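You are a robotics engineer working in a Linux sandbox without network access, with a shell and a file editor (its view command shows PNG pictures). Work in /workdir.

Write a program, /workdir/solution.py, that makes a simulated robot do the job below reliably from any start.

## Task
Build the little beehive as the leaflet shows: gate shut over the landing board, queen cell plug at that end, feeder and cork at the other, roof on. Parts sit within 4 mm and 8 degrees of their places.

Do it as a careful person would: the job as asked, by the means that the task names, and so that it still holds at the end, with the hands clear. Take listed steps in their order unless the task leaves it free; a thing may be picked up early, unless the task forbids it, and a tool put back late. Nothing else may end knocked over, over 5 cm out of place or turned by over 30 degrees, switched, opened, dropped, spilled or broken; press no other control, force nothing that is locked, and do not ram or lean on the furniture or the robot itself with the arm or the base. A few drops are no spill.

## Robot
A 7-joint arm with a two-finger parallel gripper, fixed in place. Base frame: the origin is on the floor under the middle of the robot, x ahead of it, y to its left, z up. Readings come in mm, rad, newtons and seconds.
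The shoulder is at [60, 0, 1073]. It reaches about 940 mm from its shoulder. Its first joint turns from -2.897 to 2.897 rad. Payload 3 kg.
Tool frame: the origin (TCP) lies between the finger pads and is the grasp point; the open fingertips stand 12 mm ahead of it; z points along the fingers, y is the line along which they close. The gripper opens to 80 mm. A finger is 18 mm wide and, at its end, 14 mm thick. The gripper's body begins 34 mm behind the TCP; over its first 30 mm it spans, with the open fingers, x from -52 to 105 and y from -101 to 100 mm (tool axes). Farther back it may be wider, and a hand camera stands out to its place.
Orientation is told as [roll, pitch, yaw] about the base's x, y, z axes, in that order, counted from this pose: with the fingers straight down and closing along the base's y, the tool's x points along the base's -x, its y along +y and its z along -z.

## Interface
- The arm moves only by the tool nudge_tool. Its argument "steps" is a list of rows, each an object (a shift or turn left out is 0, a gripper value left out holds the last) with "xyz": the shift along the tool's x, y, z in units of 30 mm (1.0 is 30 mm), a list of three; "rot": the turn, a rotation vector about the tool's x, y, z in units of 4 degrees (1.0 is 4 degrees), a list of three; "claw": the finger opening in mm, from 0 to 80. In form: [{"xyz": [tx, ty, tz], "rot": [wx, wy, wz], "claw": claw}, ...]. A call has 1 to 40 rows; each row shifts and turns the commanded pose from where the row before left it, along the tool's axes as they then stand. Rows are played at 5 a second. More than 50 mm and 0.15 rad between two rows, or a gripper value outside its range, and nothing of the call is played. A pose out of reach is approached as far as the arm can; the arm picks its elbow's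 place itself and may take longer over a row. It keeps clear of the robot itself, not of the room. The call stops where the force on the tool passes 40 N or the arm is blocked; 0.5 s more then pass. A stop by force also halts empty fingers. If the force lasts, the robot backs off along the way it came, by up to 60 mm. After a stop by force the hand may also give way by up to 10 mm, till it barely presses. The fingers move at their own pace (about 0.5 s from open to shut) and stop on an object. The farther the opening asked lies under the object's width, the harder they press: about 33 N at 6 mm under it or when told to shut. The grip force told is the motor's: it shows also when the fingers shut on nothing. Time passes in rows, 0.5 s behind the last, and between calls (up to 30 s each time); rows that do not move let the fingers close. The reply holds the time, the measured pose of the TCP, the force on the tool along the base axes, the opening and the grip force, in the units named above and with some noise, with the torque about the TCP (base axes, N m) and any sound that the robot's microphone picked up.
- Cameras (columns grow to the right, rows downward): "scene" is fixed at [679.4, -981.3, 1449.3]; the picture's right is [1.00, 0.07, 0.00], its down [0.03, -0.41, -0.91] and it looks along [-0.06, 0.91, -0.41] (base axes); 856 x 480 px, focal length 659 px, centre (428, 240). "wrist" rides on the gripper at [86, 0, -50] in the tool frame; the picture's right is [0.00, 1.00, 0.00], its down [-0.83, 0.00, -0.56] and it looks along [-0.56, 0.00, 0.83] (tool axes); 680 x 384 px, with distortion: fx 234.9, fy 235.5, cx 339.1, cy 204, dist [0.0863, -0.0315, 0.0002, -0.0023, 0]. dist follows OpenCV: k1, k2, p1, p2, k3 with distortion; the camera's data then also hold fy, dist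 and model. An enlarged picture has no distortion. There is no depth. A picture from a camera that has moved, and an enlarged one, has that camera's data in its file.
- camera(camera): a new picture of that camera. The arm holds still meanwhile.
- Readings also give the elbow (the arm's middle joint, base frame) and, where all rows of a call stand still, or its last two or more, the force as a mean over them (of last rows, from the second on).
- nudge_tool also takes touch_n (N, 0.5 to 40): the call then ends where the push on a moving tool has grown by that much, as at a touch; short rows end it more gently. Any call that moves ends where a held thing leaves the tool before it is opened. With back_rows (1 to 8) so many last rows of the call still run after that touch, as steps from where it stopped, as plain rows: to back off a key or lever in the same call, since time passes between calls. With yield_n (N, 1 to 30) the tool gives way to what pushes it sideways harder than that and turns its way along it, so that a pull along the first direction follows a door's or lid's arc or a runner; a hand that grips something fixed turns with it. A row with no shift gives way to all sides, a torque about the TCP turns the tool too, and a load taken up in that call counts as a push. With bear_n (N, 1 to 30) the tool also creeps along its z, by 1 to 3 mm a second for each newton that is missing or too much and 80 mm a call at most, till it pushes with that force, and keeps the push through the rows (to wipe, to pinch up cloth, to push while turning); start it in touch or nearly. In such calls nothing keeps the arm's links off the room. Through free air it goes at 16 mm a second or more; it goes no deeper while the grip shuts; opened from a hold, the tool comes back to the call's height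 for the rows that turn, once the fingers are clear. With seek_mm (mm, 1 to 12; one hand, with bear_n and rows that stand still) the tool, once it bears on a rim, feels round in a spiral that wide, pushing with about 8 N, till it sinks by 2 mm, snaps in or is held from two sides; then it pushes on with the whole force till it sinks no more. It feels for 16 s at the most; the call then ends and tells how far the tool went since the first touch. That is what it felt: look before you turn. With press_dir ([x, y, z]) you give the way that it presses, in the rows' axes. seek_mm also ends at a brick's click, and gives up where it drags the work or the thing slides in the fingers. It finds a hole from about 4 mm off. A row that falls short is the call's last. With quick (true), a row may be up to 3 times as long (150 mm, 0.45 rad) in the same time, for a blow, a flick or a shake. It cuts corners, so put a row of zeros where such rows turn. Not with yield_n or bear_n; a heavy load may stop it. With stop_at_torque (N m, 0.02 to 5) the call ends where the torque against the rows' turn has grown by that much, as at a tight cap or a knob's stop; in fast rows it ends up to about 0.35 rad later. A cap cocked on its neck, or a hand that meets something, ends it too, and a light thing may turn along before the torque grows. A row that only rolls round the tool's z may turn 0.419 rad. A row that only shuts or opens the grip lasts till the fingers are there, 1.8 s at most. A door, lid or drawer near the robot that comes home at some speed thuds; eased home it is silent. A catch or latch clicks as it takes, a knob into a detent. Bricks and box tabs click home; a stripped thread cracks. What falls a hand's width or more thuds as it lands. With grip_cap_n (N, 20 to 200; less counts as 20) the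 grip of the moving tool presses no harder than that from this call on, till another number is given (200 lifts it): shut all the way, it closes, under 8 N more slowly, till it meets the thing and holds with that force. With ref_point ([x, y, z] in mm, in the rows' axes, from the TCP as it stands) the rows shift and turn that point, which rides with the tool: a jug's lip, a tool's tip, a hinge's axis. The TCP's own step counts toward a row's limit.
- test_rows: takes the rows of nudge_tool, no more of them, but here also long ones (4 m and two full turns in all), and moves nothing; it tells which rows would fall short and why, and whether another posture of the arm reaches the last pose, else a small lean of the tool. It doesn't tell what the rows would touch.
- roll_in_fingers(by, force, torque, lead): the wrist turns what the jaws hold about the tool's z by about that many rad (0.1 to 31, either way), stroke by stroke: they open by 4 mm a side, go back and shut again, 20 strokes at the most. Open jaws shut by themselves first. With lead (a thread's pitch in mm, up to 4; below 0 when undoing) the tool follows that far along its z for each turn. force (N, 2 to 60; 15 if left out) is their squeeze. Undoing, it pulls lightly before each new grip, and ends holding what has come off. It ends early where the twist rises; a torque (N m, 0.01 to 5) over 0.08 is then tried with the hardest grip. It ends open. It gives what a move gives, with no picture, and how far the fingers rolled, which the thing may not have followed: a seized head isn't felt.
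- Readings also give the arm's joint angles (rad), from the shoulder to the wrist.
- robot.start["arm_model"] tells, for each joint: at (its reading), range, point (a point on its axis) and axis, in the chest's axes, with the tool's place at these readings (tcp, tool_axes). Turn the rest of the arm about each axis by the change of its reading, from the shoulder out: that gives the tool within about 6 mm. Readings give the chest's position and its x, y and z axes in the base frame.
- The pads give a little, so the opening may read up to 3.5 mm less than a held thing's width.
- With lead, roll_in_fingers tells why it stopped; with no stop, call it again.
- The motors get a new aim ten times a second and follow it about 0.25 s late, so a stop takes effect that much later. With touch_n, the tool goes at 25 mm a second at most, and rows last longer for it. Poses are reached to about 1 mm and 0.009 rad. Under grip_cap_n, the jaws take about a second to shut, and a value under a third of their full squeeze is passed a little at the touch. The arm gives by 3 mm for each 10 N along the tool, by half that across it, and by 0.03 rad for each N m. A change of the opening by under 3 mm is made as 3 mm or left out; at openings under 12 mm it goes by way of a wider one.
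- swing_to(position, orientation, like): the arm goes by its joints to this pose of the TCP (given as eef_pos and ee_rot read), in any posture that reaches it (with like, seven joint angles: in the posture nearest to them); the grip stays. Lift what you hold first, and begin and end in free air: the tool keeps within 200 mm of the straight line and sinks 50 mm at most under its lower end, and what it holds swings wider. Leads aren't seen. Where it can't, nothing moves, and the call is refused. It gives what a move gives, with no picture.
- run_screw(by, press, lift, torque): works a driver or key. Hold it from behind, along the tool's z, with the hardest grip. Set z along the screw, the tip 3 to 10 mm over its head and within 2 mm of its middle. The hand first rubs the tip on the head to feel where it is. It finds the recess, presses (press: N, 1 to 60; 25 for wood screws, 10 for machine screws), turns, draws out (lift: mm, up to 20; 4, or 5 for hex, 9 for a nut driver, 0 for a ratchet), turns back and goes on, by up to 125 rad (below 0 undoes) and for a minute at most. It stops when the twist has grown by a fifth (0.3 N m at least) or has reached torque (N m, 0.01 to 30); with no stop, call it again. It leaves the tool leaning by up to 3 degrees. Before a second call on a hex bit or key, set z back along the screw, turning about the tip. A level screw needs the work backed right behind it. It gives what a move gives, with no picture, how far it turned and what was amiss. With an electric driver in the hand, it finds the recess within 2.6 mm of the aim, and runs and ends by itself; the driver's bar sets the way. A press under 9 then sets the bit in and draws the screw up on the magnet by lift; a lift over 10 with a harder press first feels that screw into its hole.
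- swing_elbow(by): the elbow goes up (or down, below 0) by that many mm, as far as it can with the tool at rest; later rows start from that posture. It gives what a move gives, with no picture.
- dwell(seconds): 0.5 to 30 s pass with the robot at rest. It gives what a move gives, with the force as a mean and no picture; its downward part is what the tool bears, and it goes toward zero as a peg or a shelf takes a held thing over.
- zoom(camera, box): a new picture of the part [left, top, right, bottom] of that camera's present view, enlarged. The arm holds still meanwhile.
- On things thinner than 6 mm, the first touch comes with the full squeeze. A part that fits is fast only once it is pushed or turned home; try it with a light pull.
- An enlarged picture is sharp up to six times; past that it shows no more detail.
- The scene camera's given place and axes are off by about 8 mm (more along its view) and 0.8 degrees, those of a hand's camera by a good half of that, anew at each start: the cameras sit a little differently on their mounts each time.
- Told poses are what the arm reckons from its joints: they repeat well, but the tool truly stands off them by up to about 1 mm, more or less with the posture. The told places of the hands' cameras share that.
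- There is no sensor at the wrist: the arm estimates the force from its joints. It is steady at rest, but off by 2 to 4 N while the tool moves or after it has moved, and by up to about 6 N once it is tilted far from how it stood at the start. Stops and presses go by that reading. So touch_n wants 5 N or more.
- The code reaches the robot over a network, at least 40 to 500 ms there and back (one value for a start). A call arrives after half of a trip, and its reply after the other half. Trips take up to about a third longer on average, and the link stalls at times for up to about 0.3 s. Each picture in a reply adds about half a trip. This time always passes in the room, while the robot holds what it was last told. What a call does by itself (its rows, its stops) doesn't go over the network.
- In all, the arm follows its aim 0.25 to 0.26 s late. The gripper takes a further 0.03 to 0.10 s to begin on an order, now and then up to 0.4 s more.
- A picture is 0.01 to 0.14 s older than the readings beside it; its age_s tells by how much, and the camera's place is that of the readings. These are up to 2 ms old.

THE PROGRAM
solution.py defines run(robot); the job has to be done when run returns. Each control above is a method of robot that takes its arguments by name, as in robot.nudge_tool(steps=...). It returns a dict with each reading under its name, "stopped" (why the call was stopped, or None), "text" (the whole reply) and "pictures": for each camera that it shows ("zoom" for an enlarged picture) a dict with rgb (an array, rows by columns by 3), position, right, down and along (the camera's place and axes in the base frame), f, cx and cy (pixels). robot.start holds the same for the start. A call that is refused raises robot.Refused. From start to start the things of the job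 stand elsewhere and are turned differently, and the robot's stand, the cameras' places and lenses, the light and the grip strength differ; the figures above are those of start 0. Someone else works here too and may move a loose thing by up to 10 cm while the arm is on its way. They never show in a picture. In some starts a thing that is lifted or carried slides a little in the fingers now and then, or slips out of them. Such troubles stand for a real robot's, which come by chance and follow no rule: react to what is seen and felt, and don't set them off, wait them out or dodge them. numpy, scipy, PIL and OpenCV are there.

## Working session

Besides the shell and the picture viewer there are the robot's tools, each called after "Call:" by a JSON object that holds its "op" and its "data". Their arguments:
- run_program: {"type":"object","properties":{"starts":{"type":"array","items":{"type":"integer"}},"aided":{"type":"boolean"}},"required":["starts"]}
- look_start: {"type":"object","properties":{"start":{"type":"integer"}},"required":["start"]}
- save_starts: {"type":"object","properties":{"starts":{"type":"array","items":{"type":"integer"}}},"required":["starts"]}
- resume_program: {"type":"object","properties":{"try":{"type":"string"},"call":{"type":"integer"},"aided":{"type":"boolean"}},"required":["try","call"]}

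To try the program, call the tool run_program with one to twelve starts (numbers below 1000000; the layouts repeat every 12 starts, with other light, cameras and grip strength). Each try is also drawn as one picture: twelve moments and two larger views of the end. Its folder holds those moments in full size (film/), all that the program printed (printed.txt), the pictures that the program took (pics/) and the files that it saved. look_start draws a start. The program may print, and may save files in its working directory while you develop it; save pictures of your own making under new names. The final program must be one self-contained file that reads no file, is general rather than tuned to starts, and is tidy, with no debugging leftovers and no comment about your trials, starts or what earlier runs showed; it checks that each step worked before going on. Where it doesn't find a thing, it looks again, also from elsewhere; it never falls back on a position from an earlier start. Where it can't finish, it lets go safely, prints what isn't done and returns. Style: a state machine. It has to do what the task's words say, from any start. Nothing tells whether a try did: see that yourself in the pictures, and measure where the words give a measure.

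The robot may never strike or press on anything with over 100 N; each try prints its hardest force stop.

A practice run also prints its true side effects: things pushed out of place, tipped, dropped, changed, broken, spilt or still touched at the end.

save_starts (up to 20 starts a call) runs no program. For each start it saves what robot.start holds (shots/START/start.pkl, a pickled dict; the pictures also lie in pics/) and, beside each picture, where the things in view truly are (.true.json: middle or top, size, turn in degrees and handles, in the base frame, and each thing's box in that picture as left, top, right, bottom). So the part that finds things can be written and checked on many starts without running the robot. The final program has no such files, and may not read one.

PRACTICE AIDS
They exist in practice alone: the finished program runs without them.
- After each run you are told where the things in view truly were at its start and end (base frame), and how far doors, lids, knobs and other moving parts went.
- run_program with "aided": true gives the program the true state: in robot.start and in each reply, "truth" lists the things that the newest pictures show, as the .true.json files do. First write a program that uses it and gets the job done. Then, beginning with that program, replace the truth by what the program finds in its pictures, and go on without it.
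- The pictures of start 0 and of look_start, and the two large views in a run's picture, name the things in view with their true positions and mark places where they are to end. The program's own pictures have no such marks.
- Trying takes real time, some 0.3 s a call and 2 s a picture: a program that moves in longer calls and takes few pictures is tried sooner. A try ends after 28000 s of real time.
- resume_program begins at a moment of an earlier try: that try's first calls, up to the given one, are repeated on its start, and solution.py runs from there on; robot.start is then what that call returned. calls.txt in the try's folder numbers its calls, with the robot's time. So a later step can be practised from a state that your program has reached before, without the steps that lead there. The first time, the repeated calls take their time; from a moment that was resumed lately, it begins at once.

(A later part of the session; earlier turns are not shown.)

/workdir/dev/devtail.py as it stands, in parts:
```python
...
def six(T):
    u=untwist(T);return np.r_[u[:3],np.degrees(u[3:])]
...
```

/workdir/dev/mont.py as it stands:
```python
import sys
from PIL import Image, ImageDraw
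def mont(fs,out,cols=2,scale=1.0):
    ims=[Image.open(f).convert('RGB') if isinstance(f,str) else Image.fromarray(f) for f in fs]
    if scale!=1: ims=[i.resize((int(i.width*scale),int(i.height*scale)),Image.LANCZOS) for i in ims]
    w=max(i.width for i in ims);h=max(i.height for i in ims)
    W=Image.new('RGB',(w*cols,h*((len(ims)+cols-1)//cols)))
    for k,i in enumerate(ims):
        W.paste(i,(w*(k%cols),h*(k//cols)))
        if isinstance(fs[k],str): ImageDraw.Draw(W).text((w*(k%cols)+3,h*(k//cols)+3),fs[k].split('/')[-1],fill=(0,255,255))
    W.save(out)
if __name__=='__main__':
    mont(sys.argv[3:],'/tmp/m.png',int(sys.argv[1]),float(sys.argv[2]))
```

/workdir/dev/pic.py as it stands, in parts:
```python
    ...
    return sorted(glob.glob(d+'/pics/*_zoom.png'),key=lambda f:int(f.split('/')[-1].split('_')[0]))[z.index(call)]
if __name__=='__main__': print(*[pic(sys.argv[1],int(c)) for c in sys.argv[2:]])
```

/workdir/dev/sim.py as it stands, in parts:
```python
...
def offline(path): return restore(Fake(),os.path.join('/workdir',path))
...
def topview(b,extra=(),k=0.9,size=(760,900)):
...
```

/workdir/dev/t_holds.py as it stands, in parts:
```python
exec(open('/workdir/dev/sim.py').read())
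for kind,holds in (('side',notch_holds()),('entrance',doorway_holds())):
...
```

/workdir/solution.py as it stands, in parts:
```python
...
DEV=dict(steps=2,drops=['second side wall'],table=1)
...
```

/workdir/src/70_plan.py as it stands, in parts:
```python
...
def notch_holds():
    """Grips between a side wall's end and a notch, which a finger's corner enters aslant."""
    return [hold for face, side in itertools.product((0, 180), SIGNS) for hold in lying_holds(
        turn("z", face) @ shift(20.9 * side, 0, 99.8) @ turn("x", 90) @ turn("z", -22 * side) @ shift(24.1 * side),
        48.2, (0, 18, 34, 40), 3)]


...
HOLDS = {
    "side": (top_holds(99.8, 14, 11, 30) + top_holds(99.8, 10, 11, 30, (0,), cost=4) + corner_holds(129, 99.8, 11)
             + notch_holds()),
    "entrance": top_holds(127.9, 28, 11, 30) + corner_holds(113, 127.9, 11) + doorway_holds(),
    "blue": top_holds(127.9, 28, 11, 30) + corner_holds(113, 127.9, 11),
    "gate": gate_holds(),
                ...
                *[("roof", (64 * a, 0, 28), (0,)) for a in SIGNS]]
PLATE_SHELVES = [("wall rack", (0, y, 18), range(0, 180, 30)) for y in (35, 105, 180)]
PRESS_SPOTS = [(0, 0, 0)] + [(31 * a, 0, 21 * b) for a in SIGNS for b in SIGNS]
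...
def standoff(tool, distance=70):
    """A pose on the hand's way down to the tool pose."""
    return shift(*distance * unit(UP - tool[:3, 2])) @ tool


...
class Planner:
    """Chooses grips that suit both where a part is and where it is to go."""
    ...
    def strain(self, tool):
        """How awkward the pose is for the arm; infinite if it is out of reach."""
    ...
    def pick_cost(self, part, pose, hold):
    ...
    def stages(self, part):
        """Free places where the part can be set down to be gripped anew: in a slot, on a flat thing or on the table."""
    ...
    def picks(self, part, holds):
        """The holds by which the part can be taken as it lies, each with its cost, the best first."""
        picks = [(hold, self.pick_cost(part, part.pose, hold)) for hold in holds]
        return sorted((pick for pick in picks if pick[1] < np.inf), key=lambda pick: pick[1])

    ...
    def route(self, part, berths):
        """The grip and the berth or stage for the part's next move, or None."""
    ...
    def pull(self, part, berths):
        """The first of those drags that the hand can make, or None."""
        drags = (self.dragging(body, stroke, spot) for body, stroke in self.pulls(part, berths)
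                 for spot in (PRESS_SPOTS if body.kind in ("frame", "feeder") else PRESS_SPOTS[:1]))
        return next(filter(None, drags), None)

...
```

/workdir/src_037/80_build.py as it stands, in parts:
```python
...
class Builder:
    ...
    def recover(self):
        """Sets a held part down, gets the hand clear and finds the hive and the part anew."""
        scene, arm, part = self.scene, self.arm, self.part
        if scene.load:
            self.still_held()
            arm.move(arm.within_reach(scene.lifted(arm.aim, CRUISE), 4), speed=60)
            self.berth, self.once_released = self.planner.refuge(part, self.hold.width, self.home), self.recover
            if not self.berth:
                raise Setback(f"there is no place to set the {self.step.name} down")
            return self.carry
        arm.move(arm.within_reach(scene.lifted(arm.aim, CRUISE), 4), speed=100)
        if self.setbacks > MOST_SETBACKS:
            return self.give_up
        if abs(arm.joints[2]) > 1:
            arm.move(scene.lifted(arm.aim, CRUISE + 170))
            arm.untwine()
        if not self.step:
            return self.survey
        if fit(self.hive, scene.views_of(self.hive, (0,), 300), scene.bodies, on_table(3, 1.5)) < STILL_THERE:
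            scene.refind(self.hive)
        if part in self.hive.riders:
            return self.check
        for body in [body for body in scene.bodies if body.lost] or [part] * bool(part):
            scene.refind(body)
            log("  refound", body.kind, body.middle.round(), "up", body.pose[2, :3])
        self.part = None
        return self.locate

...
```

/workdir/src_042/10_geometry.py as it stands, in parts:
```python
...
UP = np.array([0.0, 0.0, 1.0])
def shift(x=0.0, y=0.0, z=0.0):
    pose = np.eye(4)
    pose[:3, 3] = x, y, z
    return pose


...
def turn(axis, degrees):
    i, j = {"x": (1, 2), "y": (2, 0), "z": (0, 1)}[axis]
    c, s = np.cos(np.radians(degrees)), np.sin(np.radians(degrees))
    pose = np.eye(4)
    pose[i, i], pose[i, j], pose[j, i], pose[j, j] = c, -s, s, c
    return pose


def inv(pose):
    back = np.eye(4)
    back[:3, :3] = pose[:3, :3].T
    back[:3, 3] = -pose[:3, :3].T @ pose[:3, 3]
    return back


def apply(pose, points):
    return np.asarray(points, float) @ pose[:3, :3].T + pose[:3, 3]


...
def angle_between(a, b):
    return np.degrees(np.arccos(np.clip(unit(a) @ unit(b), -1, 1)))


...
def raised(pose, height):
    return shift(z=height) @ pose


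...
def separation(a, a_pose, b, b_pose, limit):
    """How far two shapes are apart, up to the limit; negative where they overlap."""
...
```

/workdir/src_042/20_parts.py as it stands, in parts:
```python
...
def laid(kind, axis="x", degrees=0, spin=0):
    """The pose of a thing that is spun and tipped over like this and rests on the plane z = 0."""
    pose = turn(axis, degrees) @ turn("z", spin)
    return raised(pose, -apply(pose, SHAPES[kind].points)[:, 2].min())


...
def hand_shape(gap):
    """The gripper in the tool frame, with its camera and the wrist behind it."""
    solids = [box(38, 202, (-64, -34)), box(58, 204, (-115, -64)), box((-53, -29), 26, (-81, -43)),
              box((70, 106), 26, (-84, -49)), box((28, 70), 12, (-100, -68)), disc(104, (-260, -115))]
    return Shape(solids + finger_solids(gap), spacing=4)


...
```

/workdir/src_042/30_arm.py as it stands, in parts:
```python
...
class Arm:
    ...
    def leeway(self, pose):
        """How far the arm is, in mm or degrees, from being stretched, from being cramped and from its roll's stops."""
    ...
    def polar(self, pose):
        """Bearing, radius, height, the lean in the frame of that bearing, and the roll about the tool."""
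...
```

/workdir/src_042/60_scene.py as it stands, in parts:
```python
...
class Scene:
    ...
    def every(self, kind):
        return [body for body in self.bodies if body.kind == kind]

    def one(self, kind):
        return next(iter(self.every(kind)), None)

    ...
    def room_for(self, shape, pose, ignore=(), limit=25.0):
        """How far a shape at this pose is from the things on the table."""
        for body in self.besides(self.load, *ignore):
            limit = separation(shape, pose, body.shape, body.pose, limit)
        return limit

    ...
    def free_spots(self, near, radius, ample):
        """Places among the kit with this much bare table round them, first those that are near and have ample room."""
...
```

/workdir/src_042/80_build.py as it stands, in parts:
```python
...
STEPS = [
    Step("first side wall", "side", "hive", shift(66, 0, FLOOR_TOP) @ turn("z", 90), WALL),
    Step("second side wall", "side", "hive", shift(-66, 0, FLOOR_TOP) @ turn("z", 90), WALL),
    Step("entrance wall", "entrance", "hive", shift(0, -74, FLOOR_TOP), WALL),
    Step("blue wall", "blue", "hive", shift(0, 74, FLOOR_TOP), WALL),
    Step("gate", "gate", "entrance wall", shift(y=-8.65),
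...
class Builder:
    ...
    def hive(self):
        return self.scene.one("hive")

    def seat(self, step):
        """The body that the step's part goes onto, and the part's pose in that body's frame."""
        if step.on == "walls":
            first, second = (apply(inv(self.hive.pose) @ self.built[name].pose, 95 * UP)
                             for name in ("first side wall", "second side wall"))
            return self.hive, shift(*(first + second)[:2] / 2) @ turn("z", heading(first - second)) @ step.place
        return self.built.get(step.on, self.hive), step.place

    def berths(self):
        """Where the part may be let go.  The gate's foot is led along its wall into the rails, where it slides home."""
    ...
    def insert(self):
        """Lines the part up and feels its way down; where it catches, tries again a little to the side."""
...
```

```bash
cd /workdir; cat > dev/wdry.py <<'E'
# plan recovery of a flat wall:  python3 dev/wdry.py layout stepname where seed
exec(open('/workdir/dev/sim.py').read())
def trial(layout,name,where,seed):
    b=offline('dev/L2/ck10%02d.pkl'%layout);R=np.random.default_rng(seed)
    for st in STEPS:
        loose=[x for x in b.scene.every(st.kind) if x not in b.built.values()]
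        b.step=st;b.part=min(loose,key=b.effort)
        if st.name==name: break
        a,p=b.seat(st);b.part.pose=a.pose@p;b.built[st.name]=b.part;b.hive.riders.append(b.part)
    sc,part=b.scene,b.part;rack=sc.one('wall rack').pose
    for _ in range(300):
        if where=='rack':
            lie=laid(part.kind,'x',-90);lie=shift(*-apply(lie,part.shape.middle)[:2])@lie
            pose=rack@shift(R.uniform(-20,20),R.uniform(80,190),18)@turn('z',R.uniform(-20,20)+R.choice((0,180)))@lie
        else:
            spots=[s for s in sc.free_spots(sc.middle,40,120) if 520<np.hypot(*(s-b.arm.shoulder)[:2])<740]
            lie=laid(part.kind,'x',-90);lie=shift(*-apply(lie,part.shape.middle)[:2])@lie
            pose=shift(*spots[R.integers(len(spots))])@turn('z',R.uniform(0,360))@lie
        if sc.room_for(part.shape,raised(pose,3),[part])>1: break
    else: print('no place');return
    part.pose=pose;out=[]
    t0=time.time()
    for it in range(8):
        B=b.berths();r=b.planner.route(part,B)
        if not r:
            d=b.planner.pull(part,B)
            if not d: out.append('STUCK picks=%d'%len(b.planner.picks(part,HOLDS[part.kind])));break
            out.append('drag %s %s'%(d[0].kind,d[2].round()[:2]));d[0].pose=shift(*d[2]*.8)@d[0].pose;continue
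        h,be=r;t=be.pose@h.pose
        out.append('h%d lean %.0f->%.0f up%s z%.0f'%(HOLDS[part.kind].index(h),angle_between((part.pose@h.pose)[:3,2],-UP),angle_between(t[:3,2],-UP),be.pose[2,:3].round(0).astype(int),apply(be.pose,part.shape.points)[:,2].min()-sc.table))
        part.pose=be.pose@be.sway
        if be.anchor: out.append('DONE');break
    print(layout,name,where,seed,six(inv(rack)@pose).round()[[0,1,5]],'%.0fs'%(time.time()-t0),' | '.join(out),flush=True)
if __name__=='__main__':
    for layout in eval(sys.argv[1]):
        for seed in eval(sys.argv[4]): trial(layout,sys.argv[2],sys.argv[3],seed+100*layout)
E
export OMP_NUM_THREADS=1; nproc; (timeout 500 python3 dev/wdry.py "range(0,12,2)" "second side wall" rack "[0]" > /tmp/w1.txt 2>&1 &  timeout 500 python3 dev/wdry.py "range(1,12,2)" "entrance wall" rack "[0]" > /tmp/w2.txt 2>&1; wait); cat /tmp/w1.txt /tmp/w2.txt
```

```text
1
0 second side wall rack 0 [-10.  62. -14.] 3s STUCK picks=0
2 second side wall rack 200 [ 4. 91.  1.] 4s STUCK picks=0
4 second side wall rack 400 [  4. 100.  15.] 2s STUCK picks=0
6 second side wall rack 600 [ -22.  129. -121.] 3s STUCK picks=0
8 second side wall rack 800 [-7. 32. -1.] 407s drag side [8. 8.] | drag side [ 8. -8.] | drag side [-8.  8.] | drag side [ 8. -8.] | drag side [-8.  8.] | drag side [ 8. -8.] | drag side [-8.  8.] | drag side [ 8. -8.]
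10 second side wall rack 1000 [-0. 97. -1.] 4s STUCK picks=0
Traceback (most recent call last):
  File "/workdir/dev/wdry.py", line 36, in <module>
    for seed in eval(sys.argv[4]): trial(layout,sys.argv[2],sys.argv[3],seed+100*layout)
                                   ~~~~~^^^^^^^^^^^^^^^^^^^^^^^^^^^^^^^^^^^^^^^^^^^^^^^^
  File "/workdir/dev/wdry.py", line 24, in trial
    B=b.berths();r=b.planner.route(part,B)
                   ~~~~~~~~~~~~~~~^^^^^^^^
  File "/workdir/src/70_plan.py", line 361, in route
    return self.first_playable(part, self.staged(part, picks, berths))
                                     ~~~~~~~~~~~^^^^^^^^^^^^^^^^^^^^^
  File "/workdir/src/70_plan.py", line 332, in staged
    for stage in self.stages(part) if picks else ():
                 ^^^^^^^^^^^^^^^^^^^^^^^^^^^^^^^^^^
  File "/workdir/src/70_plan.py", line 305, in stages
    stances += [laid(part.kind, "y", 180)] * (part.kind == "entrance" and pose[2, 2] > -0.9)
               ~~~~~~~~~~~~~~~~~~~~~~~~~~~~^~~~~~~~~~~~~~~~~~~~~~~~~~~~~~~~~~~~~~~~~~~~~~~~~
TypeError: can't multiply sequence by non-int of type 'numpy.bool'
```

```bash
cd /workdir; python3 - <<'E'
import sys; sys.path.insert(0,'/workdir/dev'); from ed import sub
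sub('70_','''            stances += [laid(part.kind, "y", 180)] * (part.kind == "entrance" and pose[2, 2] > -0.9)
''','''            if part.kind == "entrance" and pose[2, 2] > -0.9:
                stances += [laid(part.kind, "y", 180)]
''')
E
cat > /tmp/t.py <<'E'
exec(open('/workdir/dev/sim.py').read())
ims=[]
for layout in (0,2,4,10):
    b=offline('dev/L2/ck10%02d.pkl'%layout)
    for st in STEPS:
        loose=[x for x in b.scene.every(st.kind) if x not in b.built.values()]
        b.step=st;b.part=min(loose,key=b.effort)
        if st.name=='second side wall': break
        a,p=b.seat(st);b.part.pose=a.pose@p;b.built[st.name]=b.part;b.hive.riders.append(b.part)
    sc,part=b.scene,b.part;rack=sc.one('wall rack').pose
    lie=laid(part.kind,'x',-90);lie=shift(*-apply(lie,part.shape.middle)[:2])@lie
    part.pose=rack@shift(0,140,18)@lie
    print(layout,'rack',six(rack).round(),b.arm.polar(rack).round())
    P=b.planner
    for h in notch_holds():
        tool=part.pose@h.approach;hand=hand_shape(round(h.opening))
        if tool[2,2]>-0.4: continue
        print('  lean %.0f'%angle_between(tool[:3,2],-UP),'pick %.1f'%P.pick_cost(part,part.pose,h),'strain %.1f'%P.strain(tool),'room %.1f'%b.scene.room_for(hand,tool,[part]),
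          'self %.1f'%min(separation(hand,standoff(tool,d),part.shape,part.pose,9) for d in (0,15,40)),np.round(b.arm.leeway(tool)))
    ims.append(topview(b))
cv2.imwrite('/tmp/m.png',cv2.resize(np.vstack([np.hstack(ims[:2]),np.hstack(ims[2:])]),None,fx=.7,fy=.7,interpolation=cv2.INTER_AREA))
E
python3 /tmp/t.py
```

```text
0 rack [484. 541. 740.   0.  -0. 135.] [ 52. 687. 740.  -3.   1.  65.]
  lean 0 pick inf strain 0.6 room -23.8 self 1.4 [285.  37.  65.]
  lean 0 pick inf strain 0.6 room -23.8 self 1.1 [285.  37.  83.]
  lean 18 pick inf strain 2.8 room -25.4 self 1.3 [315.   2. 123.]
  lean 18 pick inf strain 3.3 room -25.4 self 1.1 [315.   2.  25.]
  lean 34 pick inf strain inf room -20.1 self 1.1 [321.  -7. 137.]
  lean 34 pick inf strain inf room -20.1 self 0.8 [321.  -7.  11.]
  lean 40 pick inf strain inf room -15.7 self 1.2 [327. -10. 143.]
  lean 40 pick inf strain inf room -15.7 self 1.2 [327. -10.   5.]
  lean 0 pick inf strain 1.8 room -23.7 self 1.4 [300.  36.  11.]
  lean 0 pick inf strain 0.5 room -23.7 self 1.1 [300.  36. 137.]
  lean 18 pick inf strain inf room -25.4 self 1.3 [344.   7. -26.]
  lean 18 pick inf strain 1.6 room -25.4 self 1.1 [344.   7. 154.]
  lean 34 pick inf strain inf room -22.8 self 1.1 [364. -15. -38.]
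  lean 34 pick inf strain inf room -22.8 self 0.8 [364. -15. 142.]
  lean 40 pick inf strain inf room -18.7 self 1.2 [366. -24. -39.]
  lean 40 pick inf strain inf room -18.7 self 1.2 [366. -24. 141.]
2 rack [414. 612. 741.   0.  -0. 135.] [ 60. 707. 741.  -3.   2.  40.]
  lean 0 pick inf strain 0.6 room -23.7 self 1.4 [251.  41.  76.]
  lean 0 pick inf strain 0.6 room -23.7 self 1.1 [251.  41.  72.]
  lean 18 pick inf strain 1.6 room -25.4 self 1.3 [278.   8. 123.]
  lean 18 pick inf strain 2.1 room -25.4 self 1.1 [278.   8.  25.]
  lean 34 pick inf strain inf room -20.0 self 1.1 [273. -12. 151.]
  lean 34 pick inf strain inf room -20.0 self 0.8 [273. -12.  -3.]
  lean 40 pick inf strain inf room -15.6 self 1.2 [278. -17. 156.]
  lean 40 pick inf strain inf room -15.6 self 1.2 [278. -17.  -8.]
  lean 0 pick inf strain 1.1 room -24.8 self 1.4 [282.  37.  22.]
  lean 0 pick inf strain 0.5 room -24.8 self 1.1 [282.  37. 126.]
  lean 18 pick inf strain inf room -25.4 self 1.3 [333.   9.   2.]
  lean 18 pick inf strain 1.5 room -25.4 self 1.1 [333.   9. 146.]
  lean 34 pick inf strain inf room -20.0 self 1.1 [350. -17. -22.]
  lean 34 pick inf strain inf room -20.0 self 0.8 [350. -17. 158.]
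  lean 40 pick inf strain inf room -15.7 self 1.2 [349. -26. -26.]
  lean 40 pick inf strain inf room -15.7 self 1.2 [349. -26. 154.]
4 rack [484. 540. 740.   0.  -0. 135.] [ 52. 686. 740.  -3.   0.  84.]
  lean 0 pick inf strain 0.6 room -24.0 self 1.4 [286.  37.  65.]
  lean 0 pick inf strain 0.6 room -24.0 self 1.1 [286.  37.  83.]
  lean 18 pick inf strain 2.8 room -25.3 self 1.3 [316.   2. 123.]
  lean 18 pick inf strain 3.3 room -25.3 self 1.1 [316.   2.  25.]
  lean 34 pick inf strain inf room -19.8 self 1.1 [321.  -7. 137.]
  lean 34 pick inf strain inf room -19.8 self 0.8 [321.  -7.  11.]
  lean 40 pick inf strain inf room -15.9 self 1.2 [327. -10. 143.]
  lean 40 pick inf strain inf room -15.9 self 1.2 [327. -10.   5.]
  lean 0 pick inf strain 1.8 room -24.0 self 1.4 [300.  35.  11.]
  lean 0 pick inf strain 0.5 room -24.0 self 1.1 [300.  35. 137.]
  lean 18 pick inf strain inf room -25.3 self 1.3 [344.   7. -26.]
  lean 18 pick inf strain 1.6 room -25.3 self 1.1 [344.   7. 154.]
  lean 34 pick inf strain inf room -24.9 self 1.1 [364. -15. -38.]
  lean 34 pick inf strain inf room -24.9 self 0.8 [364. -15. 142.]
  lean 40 pick inf strain inf room -23.6 self 1.2 [366. -24. -39.]
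  lean 40 pick inf strain inf room -23.6 self 1.2 [366. -24. 141.]
10 rack [555. 542. 740.   0.  -0. 135.] [ 48. 734. 740.  -3.   1.  41.]
  lean 0 pick inf strain 0.6 room -23.9 self 1.4 [246.  41.  59.]
  lean 0 pick inf strain 0.5 room -23.9 self 1.1 [246.  41.  89.]
  lean 18 pick inf strain 2.3 room -25.4 self 1.3 [286.   4. 113.]
  lean 18 pick inf strain 2.6 room -25.4 self 1.1 [286.   4.  35.]
  lean 34 pick inf strain inf room -20.0 self 1.1 [292.  -3. 125.]
  lean 34 pick inf strain inf room -20.0 self 0.8 [292.  -3.  23.]
  lean 40 pick inf strain inf room -15.9 self 1.2 [298.  -6. 130.]
  lean 40 pick inf strain inf room -15.9 self 1.2 [298.  -6.  18.]
  lean 0 pick inf strain 3.0 room -23.9 self 1.4 [251.  41.   6.]
  lean 0 pick inf strain 0.5 room -23.9 self 1.1 [251.  41. 142.]
  lean 18 pick inf strain inf room -25.4 self 1.3 [293.   6. -40.]
  lean 18 pick inf strain 1.9 room -25.4 self 1.1 [293.   6. 140.]
  lean 34 pick inf strain inf room -19.9 self 1.1 [307.  -4. -52.]
  lean 34 pick inf strain inf room -19.9 self 0.8 [307.  -4. 128.]
  lean 40 pick inf strain inf room -15.9 self 1.2 [312. -12. -55.]
  lean 40 pick inf strain inf room -15.9 self 1.2 [312. -12. 125.]
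```

View /tmp/m.png

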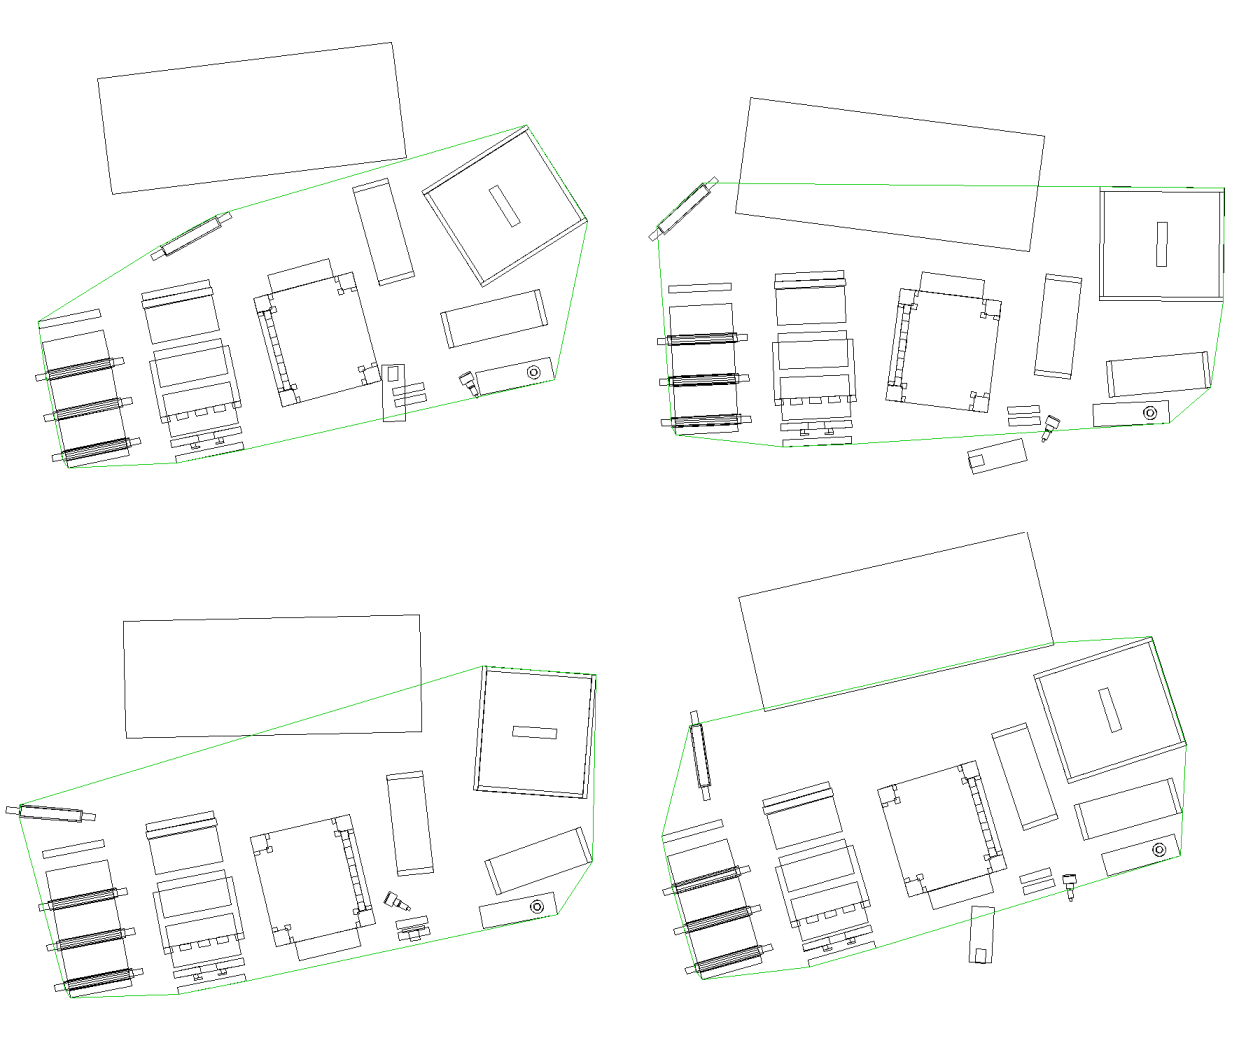

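```bash
cd /workdir; cat > /tmp/t.py <<'E'
exec(open('/workdir/dev/sim.py').read())
for layout in (2,):
    b=offline('dev/L2/ck10%02d.pkl'%layout)
    for st in STEPS:
        loose=[x for x in b.scene.every(st.kind) if x not in b.built.values()]
        b.step=st;b.part=min(loose,key=b.effort)
        if st.name=='second side wall': break
        a,p=b.seat(st);b.part.pose=a.pose@p;b.built[st.name]=b.part;b.hive.riders.append(b.part)
    sc,part=b.scene,b.part;rack=sc.one('wall rack').pose
    for x in sc.bodies: print(x.kind,six(inv(rack)@x.pose).round())
    lie=laid(part.kind,'x',-90);lie=shift(*-apply(lie,part.shape.middle)[:2])@lie
    P=b.planner
    for yaw in (0,180):
      for y in (60,80,100,120,140,160):
        row=[]
        for x in (-30,0,30):
            part.pose=rack@shift(x,y,18)@turn('z',yaw)@lie
            best=[]
            for h in notch_holds():
                tool=part.pose@h.approach
                if P.strain(tool)==np.inf: continue
                best.append((round(min(sc.room_for(hand_shape(58),standoff(tool,d),[part]) for d in (0,15,40,70))),round(angle_between(tool[:3,2],-UP))))
            row.append((round(sc.room_for(part.shape,raised(part.pose,10),[part])),sorted(best)[-2:]))
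        print(yaw,y,row)
E
python3 /tmp/t.py; cat runs/043_start194/printed.txt | head -20
```

```text
hive [-207.  115.   -0.   -0.    0.  -10.]
easel [-119.  -78.    6.   -4.  -44.  164.]
roof [-561.  -37.    0.    0.   -0.  -93.]
side [  0.  69.   0.  -0.   0. 180.]
side [-142.  104.   24.   -0.    0.   80.]
blue [-0. -0. -0.  0.  0.  0.]
entrance [  0. 225.   0.   0.   0. 180.]
frame [175. 144.   2.  -1.  -0.  -0.]
frame [175.  79.   2.  -1.  -0.  -0.]
frame [174. 208.   2.  -1.   0.  -0.]
feeder [ 195. -128.    0.   -0.    0.   40.]
wall rack [0. 0. 0. 0. 0. 0.]
frame rack [175. 145.   0.  -0.   0.   0.]
cover [-546.  169.    0.    0.    0.    3.]
cover [-390.   86.    0.   -0.    0.  -99.]
block [-500.  229.    0.   -0.    0. -180.]
stand [-330.  224.    0.    0.    0.    0.]
gate [-327.  278.    2.   55.   67.   84.]
plug [-371.  243.   10.   88.  -23.  -23.]
cork [-530.  229.   30.    0.   -0.  179.]
0 60 [(5, [(-9, 0), (-9, 0)]), (5, [(-8, 0), (-8, 0)]), (5, [(0, 18), (1, 0)])]
0 80 [(10, [(-4, 0), (-3, 18)]), (10, [(-5, 18), (-5, 18)]), (10, [(-3, 18), (1, 0)])]
0 100 [(10, [(-11, 0), (1, 0)]), (10, [(-3, 0), (-3, 0)]), (10, [(-11, 0), (2, 0)])]
0 120 [(10, [(-9, 0), (-9, 0)]), (10, [(-14, 0), (-14, 0)]), (10, [(-7, 0), (-7, 0)])]
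0 140 [(10, [(-24, 0), (-24, 0)]), (10, [(-24, 0), (-24, 0)]), (10, [(-24, 0), (-24, 0)])]
0 160 [(10, [(-24, 0), (-15, 18)]), (10, [(-24, 18), (-24, 18)]), (10, [(-15, 18), (-15, 18)])]
180 60 [(5, [(-13, 34), (-13, 34)]), (5, [(-12, 34), (-12, 34)]), (5, [(-11, 18), (-11, 18)])]
180 80 [(10, [(-18, 40), (-18, 40)]), (10, [(-19, 40), (-19, 40)]), (10, [(-23, 0), (-23, 0)])]
180 100 [(10, [(-11, 0), (-11, 0)]), (10, [(-12, 0), (-12, 0)]), (10, [(-11, 0), (-11, 0)])]
180 120 [(10, [(-11, 0), (1, 0)]), (10, [(-8, 0), (-8, 0)]), (10, [(-11, 0), (1, 0)])]
180 140 [(10, [(-5, 18), (-2, 0)]), (10, [(-8, 18), (-8, 18)]), (10, [(-6, 18), (1, 0)])]
180 160 [(10, [(-9, 0), (-9, 18)]), (10, [(-10, 18), (-10, 18)]), (10, [(1, 0), (1, 18)])]
Setback: the arm did not arrive (stopped in row 3: the held thing left the tool; the commanded pose is now the measured one)
Setback: the second side wall slipped out of the fingers
Setback: there is no grip on the second side wall
Setback: there is no grip on the second side wall
Setback: there is no grip on the second side wall
Setback: there is no grip on the second side wall
Setback: there is no grip on the second side wall
Setback: there is no grip on the second side wall
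Setback: there is no grip on the second side wall
Not done: second side wall, entrance wall, blue wall, gate, first frame, second frame, third frame, feeder, first cover, second cover, queen cell plug, cork, roof
```

```bash
cd /workdir; export OMP_NUM_THREADS=1; timeout 560 python3 dev/wdry.py "range(1,12,2)" "entrance wall" rack "[0]"
```

```text
1 entrance wall rack 100 [ 4. 82. -7.] 33s h74 lean 0->0 up[ 0 -1  0] z18 | h81 lean 45->45 up[0 0 1] z0 | h0 lean 0->0 up[0 0 1] z24 | DONE
3 entrance wall rack 300 [ 12. 205. 125.] 467s drag entrance [ 7. -9.] | drag entrance [9. 7.] | drag entrance [9. 7.] | drag entrance [9. 7.] | drag entrance [9. 7.] | drag entrance [9. 7.] | drag entrance [9. 7.] | drag entrance [9. 7.]
```

```bash
cd /workdir; cat > /tmp/t.py <<'E'
__name__='x'
src=open('/workdir/dev/wdry.py').read().replace("    part.pose=pose;out=[]\n","    part.pose=pose;return b\n")
exec(src)
b=trial(3,'entrance wall','rack',300);P=b.planner;part=b.part;sc=b.scene
pk=P.picks(part,HOLDS['entrance'])
print([(HOLDS['entrance'].index(h),round(c,1),round(angle_between((part.pose@h.pose)[:3,2],-UP))) for h,c in pk])
_st=Planner.staged
def staged(self,part,picks,berths,depth=4):
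    print('depth',depth,len(berths),collections.Counter(tuple(x.pose[2,:3].round(1)) for x in berths),time.time()-t0,flush=True)
    return _st(self,part,picks,berths,depth)
Planner.staged=staged
t0=time.time();print(P.route(part,b.berths()),time.time()-t0)
S=list(P.stages(part));print(collections.Counter((tuple(x.pose[2,:3].round(1)),round(apply(x.pose,part.shape.points)[:,2].min()-740)) for x in S))
ims=[(part.shape,x.pose,(255,0,0),'') for x in S if abs(x.pose[2,1])>.9][::5]
cv2.imwrite('/tmp/m.png',topview(b,ims))
E
python3 /tmp/t.py; grep -n "def free_spots" -A22 src/60_scene.py
```

```text
[]
None 0.040048837661743164
Counter({((np.float64(0.0), np.float64(0.0), np.float64(1.0)), 0): 115, ((np.float64(-0.0), np.float64(0.0), np.float64(-1.0)), 0): 115, ((np.float64(-1.0), np.float64(0.0), np.float64(0.0)), 0): 95, ((np.float64(1.0), np.float64(0.0), np.float64(0.0)), 0): 94, ((np.float64(0.0), np.float64(-0.0), np.float64(1.0)), 18): 26, ((np.float64(-1.0), np.float64(-0.0), np.float64(0.0)), 18): 26, ((np.float64(1.0), np.float64(-0.0), np.float64(-0.0)), 18): 26, ((np.float64(-0.0), np.float64(-0.0), np.float64(-1.0)), 18): 26, ((np.float64(0.0), np.float64(-1.0), np.float64(-0.0)), 18): 24})
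335:    def free_spots(self, near, radius, ample):
336-        """Places among the kit with this much bare table round them, first those that are near and have ample room."""
337-        grid = np.array([(*near[:2] + step, self.table + 5) for step in
338-                         np.mgrid[-420:421:20, -420:421:20].reshape(2, -1).T])
339-        depth = np.array([self.depth_in_kit(spot) for spot in grid])
340-        grid, depth = grid[depth > 0], np.minimum(depth[depth > 0], 50)
341-        room = np.full(len(grid), 999.0)
342-        for body in self.besides(self.load):
343-            footprint = apply(body.pose, body.shape.cloud[::4])[:, :2]
344-            room = np.minimum(room, np.linalg.norm(grid[:, None, :2] - footprint, axis=2).min(1))
345-        spots = []
346-        for k in np.argsort(np.linalg.norm(grid - near, axis=1) - 3 * np.minimum(room, ample) - 2 * depth):
347-            if room[k] > radius and all(np.linalg.norm(grid[k] - spot) > 35 for spot in spots):
348-                spots.append(grid[k] - 5 * UP)
349-        return spots
350-
351-    def touch_table(self):
352-        """The table's true height, felt with the fingertips on the hive's nearest post."""
353-        hive = self.one("hive")
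354-        tops = apply(hive.pose, [(69 * a, 77 * b, POST_TOP + FINGERTIP) for a in SIGNS for b in SIGNS])
355-        top = min(tops, key=lambda point: np.linalg.norm(point - self.arm.shoulder))
356-        pose = shift(*top) @ turn("z", heading(top - self.arm.shoulder)) @ DOWN
357-        self.arm.fingers(0)
```

View /tmp/m.png

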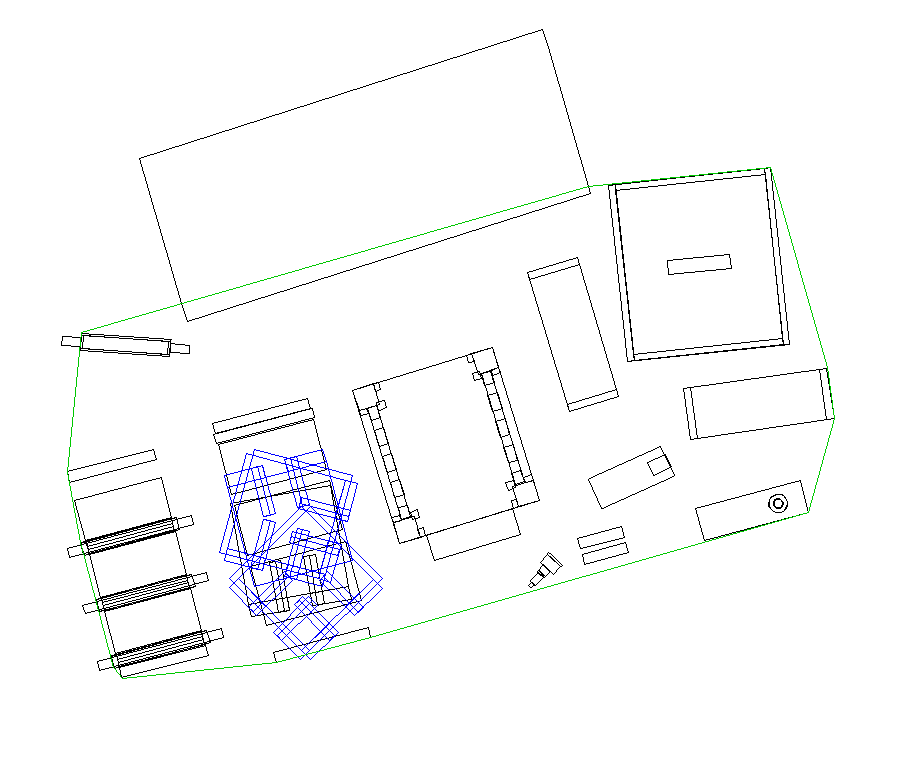

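```bash
cd /workdir; ls runs/031_start114 runs/029_start101 runs/043_start197 | head -60; grep -h -E "refound|SETBACK" runs/031_start114/log.txt | head; echo; grep -h -E "refound|SETBACK" runs/029_start101/log.txt | head; echo; grep -h "refound" runs/0{24,29,31,32,38,40,41,42}_*/log.txt | awk '{$1="";print}' | sort | uniq | head -80
```

```text
runs/029_start101:
calls.txt
ck39.pkl
ck71.pkl
film
film.png
log.txt
pics
printed.txt
solution.py
v043_sight_side.jpg
v052_line_side.jpg
v054_line_side.jpg
v056_line_side.jpg
v058_line_side.jpg
v060_line_side.jpg
v062_line_side.jpg
v071_check0_side.jpg
v071_check1_side.jpg
v093_refind_side.jpg
v113_refind_side.jpg
v133_refind_side.jpg
v154_refind_side.jpg
v177_refind_side.jpg
v198_refind_side.jpg
v221_refind_side.jpg
v242_refind_side.jpg

runs/031_start114:
calls.txt
ck103.pkl
ck41.pkl
ck74.pkl
film
film.png
log.txt
pics
printed.txt
solution.py
v046_sight_side.jpg
v055_line_side.jpg
v057_line_side.jpg
v059_line_side.jpg
v061_line_side.jpg
v063_line_side.jpg
v065_line_side.jpg
v074_check0_side.jpg
v074_check1_side.jpg
v079_sight_side.jpg
v088_line_side.jpg
v090_line_side.jpg
v092_line_side.jpg
v094_line_side.jpg
v103_check0_side.jpg
v103_check1_side.jpg
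v107_sight_entrance.jpg
v116_line_entrance.jpg
v118_line_entrance.jpg
v120_line_entrance.jpg
v122_line_entrance.jpg
[188 533s] SETBACK the entrance wall slipped out of the fingers
[212 587s]   refound entrance [359. 522. 766.] up [ 0.    0.98 -0.19]
[212 587s] SETBACK there is no grip on the entrance wall
[233 640s]   refound entrance [360. 522. 766.] up [ 0.    0.98 -0.19]
[233 640s] SETBACK there is no grip on the entrance wall
[253 702s]   refound entrance [359. 523. 766.] up [ 0.    0.98 -0.19]
[253 702s] SETBACK there is no grip on the entrance wall
[274 770s]   refound entrance [359. 522. 766.] up [ 0.    0.98 -0.19]
[274 770s] SETBACK there is no grip on the entrance wall
[296 836s]   refound entrance [359. 522. 766.] up [ 0.    0.98 -0.19]

[71 372s] SETBACK there is no grip on the second side wall
[93 424s]   refound side [350. 478. 789.] up [0. 0. 1.]
[93 424s] SETBACK there is no grip on the second side wall
[113 486s]   refound side [350. 478. 789.] up [ 0. -0.  1.]
[113 486s] SETBACK there is no grip on the second side wall
[133 551s]   refound side [350. 478. 789.] up [ 0. -0.  1.]
[133 551s] SETBACK there is no grip on the second side wall
[154 623s]   refound side [350. 478. 789.] up [ 0. -0.  1.]
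[154 623s] SETBACK there is no grip on the second side wall
[177 691s]   refound side [350. 478. 789.] up [ 0. -0.  1.]

 1008s] refound gate [536. 173. 750.] up [-0.54 0.83 0.12]
 1016s] refound feeder [346. 654. 761.] up [-0. 0.96 0.27]
 1026s] refound [ 494.14 -389.63 773.25] [-0. 0. 1.]
 1049s] refound feeder [646. 465. 749.] up [-0. -1. -0.]
 1056s] refound gate [967. 252. 758.] up [ 0.99 -0.15 -0. ]
 1061s] refound cover [749. 76. 748.] up [-0. -0.01 1. ]
 1061s] refound entrance [359. 523. 766.] up [ 0. 0.98 -0.19]
 1090s] refound [732.34 -30.97 771.79] [-0. -0. 1.]
 1106s] refound gate [536. 174. 750.] up [-0.54 0.83 0.11]
 1108s] refound [732.28 -30.87 771.33] [-0. -0. 1.]
 1120s] refound cover [707. 134. 748.] up [-0. -0. 1.]
 1128s] refound plug [628. 262. 747.] up [0. 0.97 0.24]
 1145s] refound [585.16 189.84 750.06] [-0.1 0.99 -0. ]
 1173s] refound plug [692. 169. 750.] up [ 0. 1. -0.]
 1173s] refound plug [714. 132. 750.] up [-0. 1. -0.01]
 1175s] refound plug [573. 211. 747.] up [-0.01 0.97 0.24]
 1196s] refound plug [601. 170. 748.] up [0. 0.97 0.24]
 1200s] refound feeder [299. 631. 782.] up [0. 0. 1.]
 1212s] refound gate [536. 173. 750.] up [-0.53 0.84 0.12]
 1226s] refound feeder [646. 465. 749.] up [ 0. -1. 0.]
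 1238s] refound [658.27 127.82 750.8 ] [ 0.73 0.68 -0. ]
 1241s] refound plug [540. 161. 750.] up [ 0. 1. -0.]
 1248s] refound plug [578. 197. 750.] up [ 0. 1. -0.01]
 1263s] refound feeder [320. 622. 762.] up [-0.02 0.96 0.28]
 1294s] refound roof [986. 278. 766.] up [ 0. -0. 1.]
 1303s] refound gate [971. 251. 759.] up [ 0.98 -0.2 -0. ]
 1304s] refound gate [536. 174. 750.] up [-0.54 0.83 0.12]
 1312s] refound plug [622. 248. 749.] up [0. 1. 0.]
 1339s] refound plug [707. 230. 748.] up [-0. 0.97 0.23]
 1342s] refound plug [517. 159. 748.] up [0. 0.97 0.24]
 1352s] refound roof [877. 210. 766.] up [0. 0. 1.]
 1353s] refound plug [651. 87. 748.] up [-0. 0.97 0.23]
 1359s] refound roof [835. 187. 764.] up [ 0. -0. 1.]
 1370s] refound roof [986. 278. 766.] up [-0. -0. 1.]
 1380s] refound [905.95 156.19 765.65] [-0. -0. 1.]
 1391s] refound gate [536. 173. 750.] up [-0.54 0.84 0.12]
 1394s] refound feeder [646. 465. 749.] up [ 0. -1. 0.]
 1397s] refound plug [686. 253. 747.] up [-0. 0.97 0.24]
 1409s] refound plug [549. 192. 748.] up [-0. 0.97 0.24]
 1414s] refound cover [737. 334. 748.] up [-0. 0. 1.]
 1426s] refound plug [577. 203. 750.] up [ 0. 1. -0.01]
 1437s] refound plug [695. 250. 747.] up [-0. 0.97 0.22]
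 1442s] refound roof [830. 130. 765.] up [-0.01 0. 1. ]
 1444s] refound roof [986. 278. 766.] up [0. 0. 1.]
 1446s] refound plug [717. 141. 750.] up [ 0. 1. -0.]
 1457s] refound roof [829. 187. 765.] up [0. 0. 1.]
 1470s] refound gate [536. 173. 750.] up [-0.53 0.84 0.12]
 1474s] refound plug [516. 129. 749.] up [-0. 0.97 0.24]
 1492s] refound plug [707. 229. 748.] up [-0.01 0.97 0.23]
 1498s] refound roof [829. 135. 765.] up [ 0. -0. 1.]
 1513s] refound roof [934. 138. 765.] up [ 0. -0.01 1. ]
 1517s] refound plug [715. 128. 749.] up [ 0. 1. -0.]
 1517s] refound roof [986. 278. 766.] up [ 0. -0. 1.]
 1526s] refound feeder [646. 466. 749.] up [-0. -1. 0.]
 1580s] refound plug [627. 284. 750.] up [0. 1. 0.]
 1580s] refound plug [789. 45. 750.] up [-0. 1. -0.]
 1588s] refound feeder [646. 465. 749.] up [-0. -1. -0.01]
 1589s] refound roof [986. 278. 766.] up [-0. -0. 1.]
 1607s] refound gate [967. 253. 759.] up [ 0.98 -0.2 -0.01]
 1613s] refound plug [692. 247. 748.] up [0. 0.97 0.23]
 1650s] refound feeder [646. 466. 749.] up [ 0. -1. 0.]
 1655s] refound roof [986. 278. 766.] up [ 0. -0. 1.]
 1723s] refound roof [986. 278. 767.] up [0. 0. 1.]
 1745s] refound feeder [646. 465. 749.] up [-0. -1. 0.01]
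 1793s] refound roof [986. 278. 766.] up [ 0. -0. 1.]
 1802s] refound plug [739. 194. 750.] up [-0. 1. -0.]
 1807s] refound plug [788. 45. 750.] up [0. 1. 0.]
 1813s] refound roof [714. 236. 766.] up [ 0. -0. 1.]
 1922s] refound plug [728. 176. 750.] up [ 0. 1. -0.01]
 1933s] refound gate [971. 251. 759.] up [ 0.98 -0.19 -0. ]
 1960s] refound gate [377. 436. 783.] up [ 0. -0.48 0.88]
 2024s] refound plug [788. 45. 749.] up [-0. 1. -0.01]
 2125s] refound gate [620. 201. 744.] up [0.01 0.97 0.22]
 2195s] refound gate [968. 235. 784.] up [ 0.73 -0.68 -0. ]
 2211s] refound gate [620. 197. 744.] up [-0.01 0.98 0.22]
 2215s] refound cork [470. 394. 882.] up [0. 1. 0.04]
 2237s] refound plug [789. 45. 750.] up [-0. 1. -0.]
 2467s] refound plug [789. 45. 750.] up [ 0. 1. -0.]
 2503s] refound gate [983. 245. 760.] up [ 0.98 -0.19 0. ]
 2550s] refound gate [926. 270. 757.] up [ 0.99 -0.1 -0. ]
```

```bash
cd /workdir; mkdir -p src_notch; cp src/* src_notch/; cp src_042/* src/; ./mk "dict()"
```

```text
2714 solution.py
```

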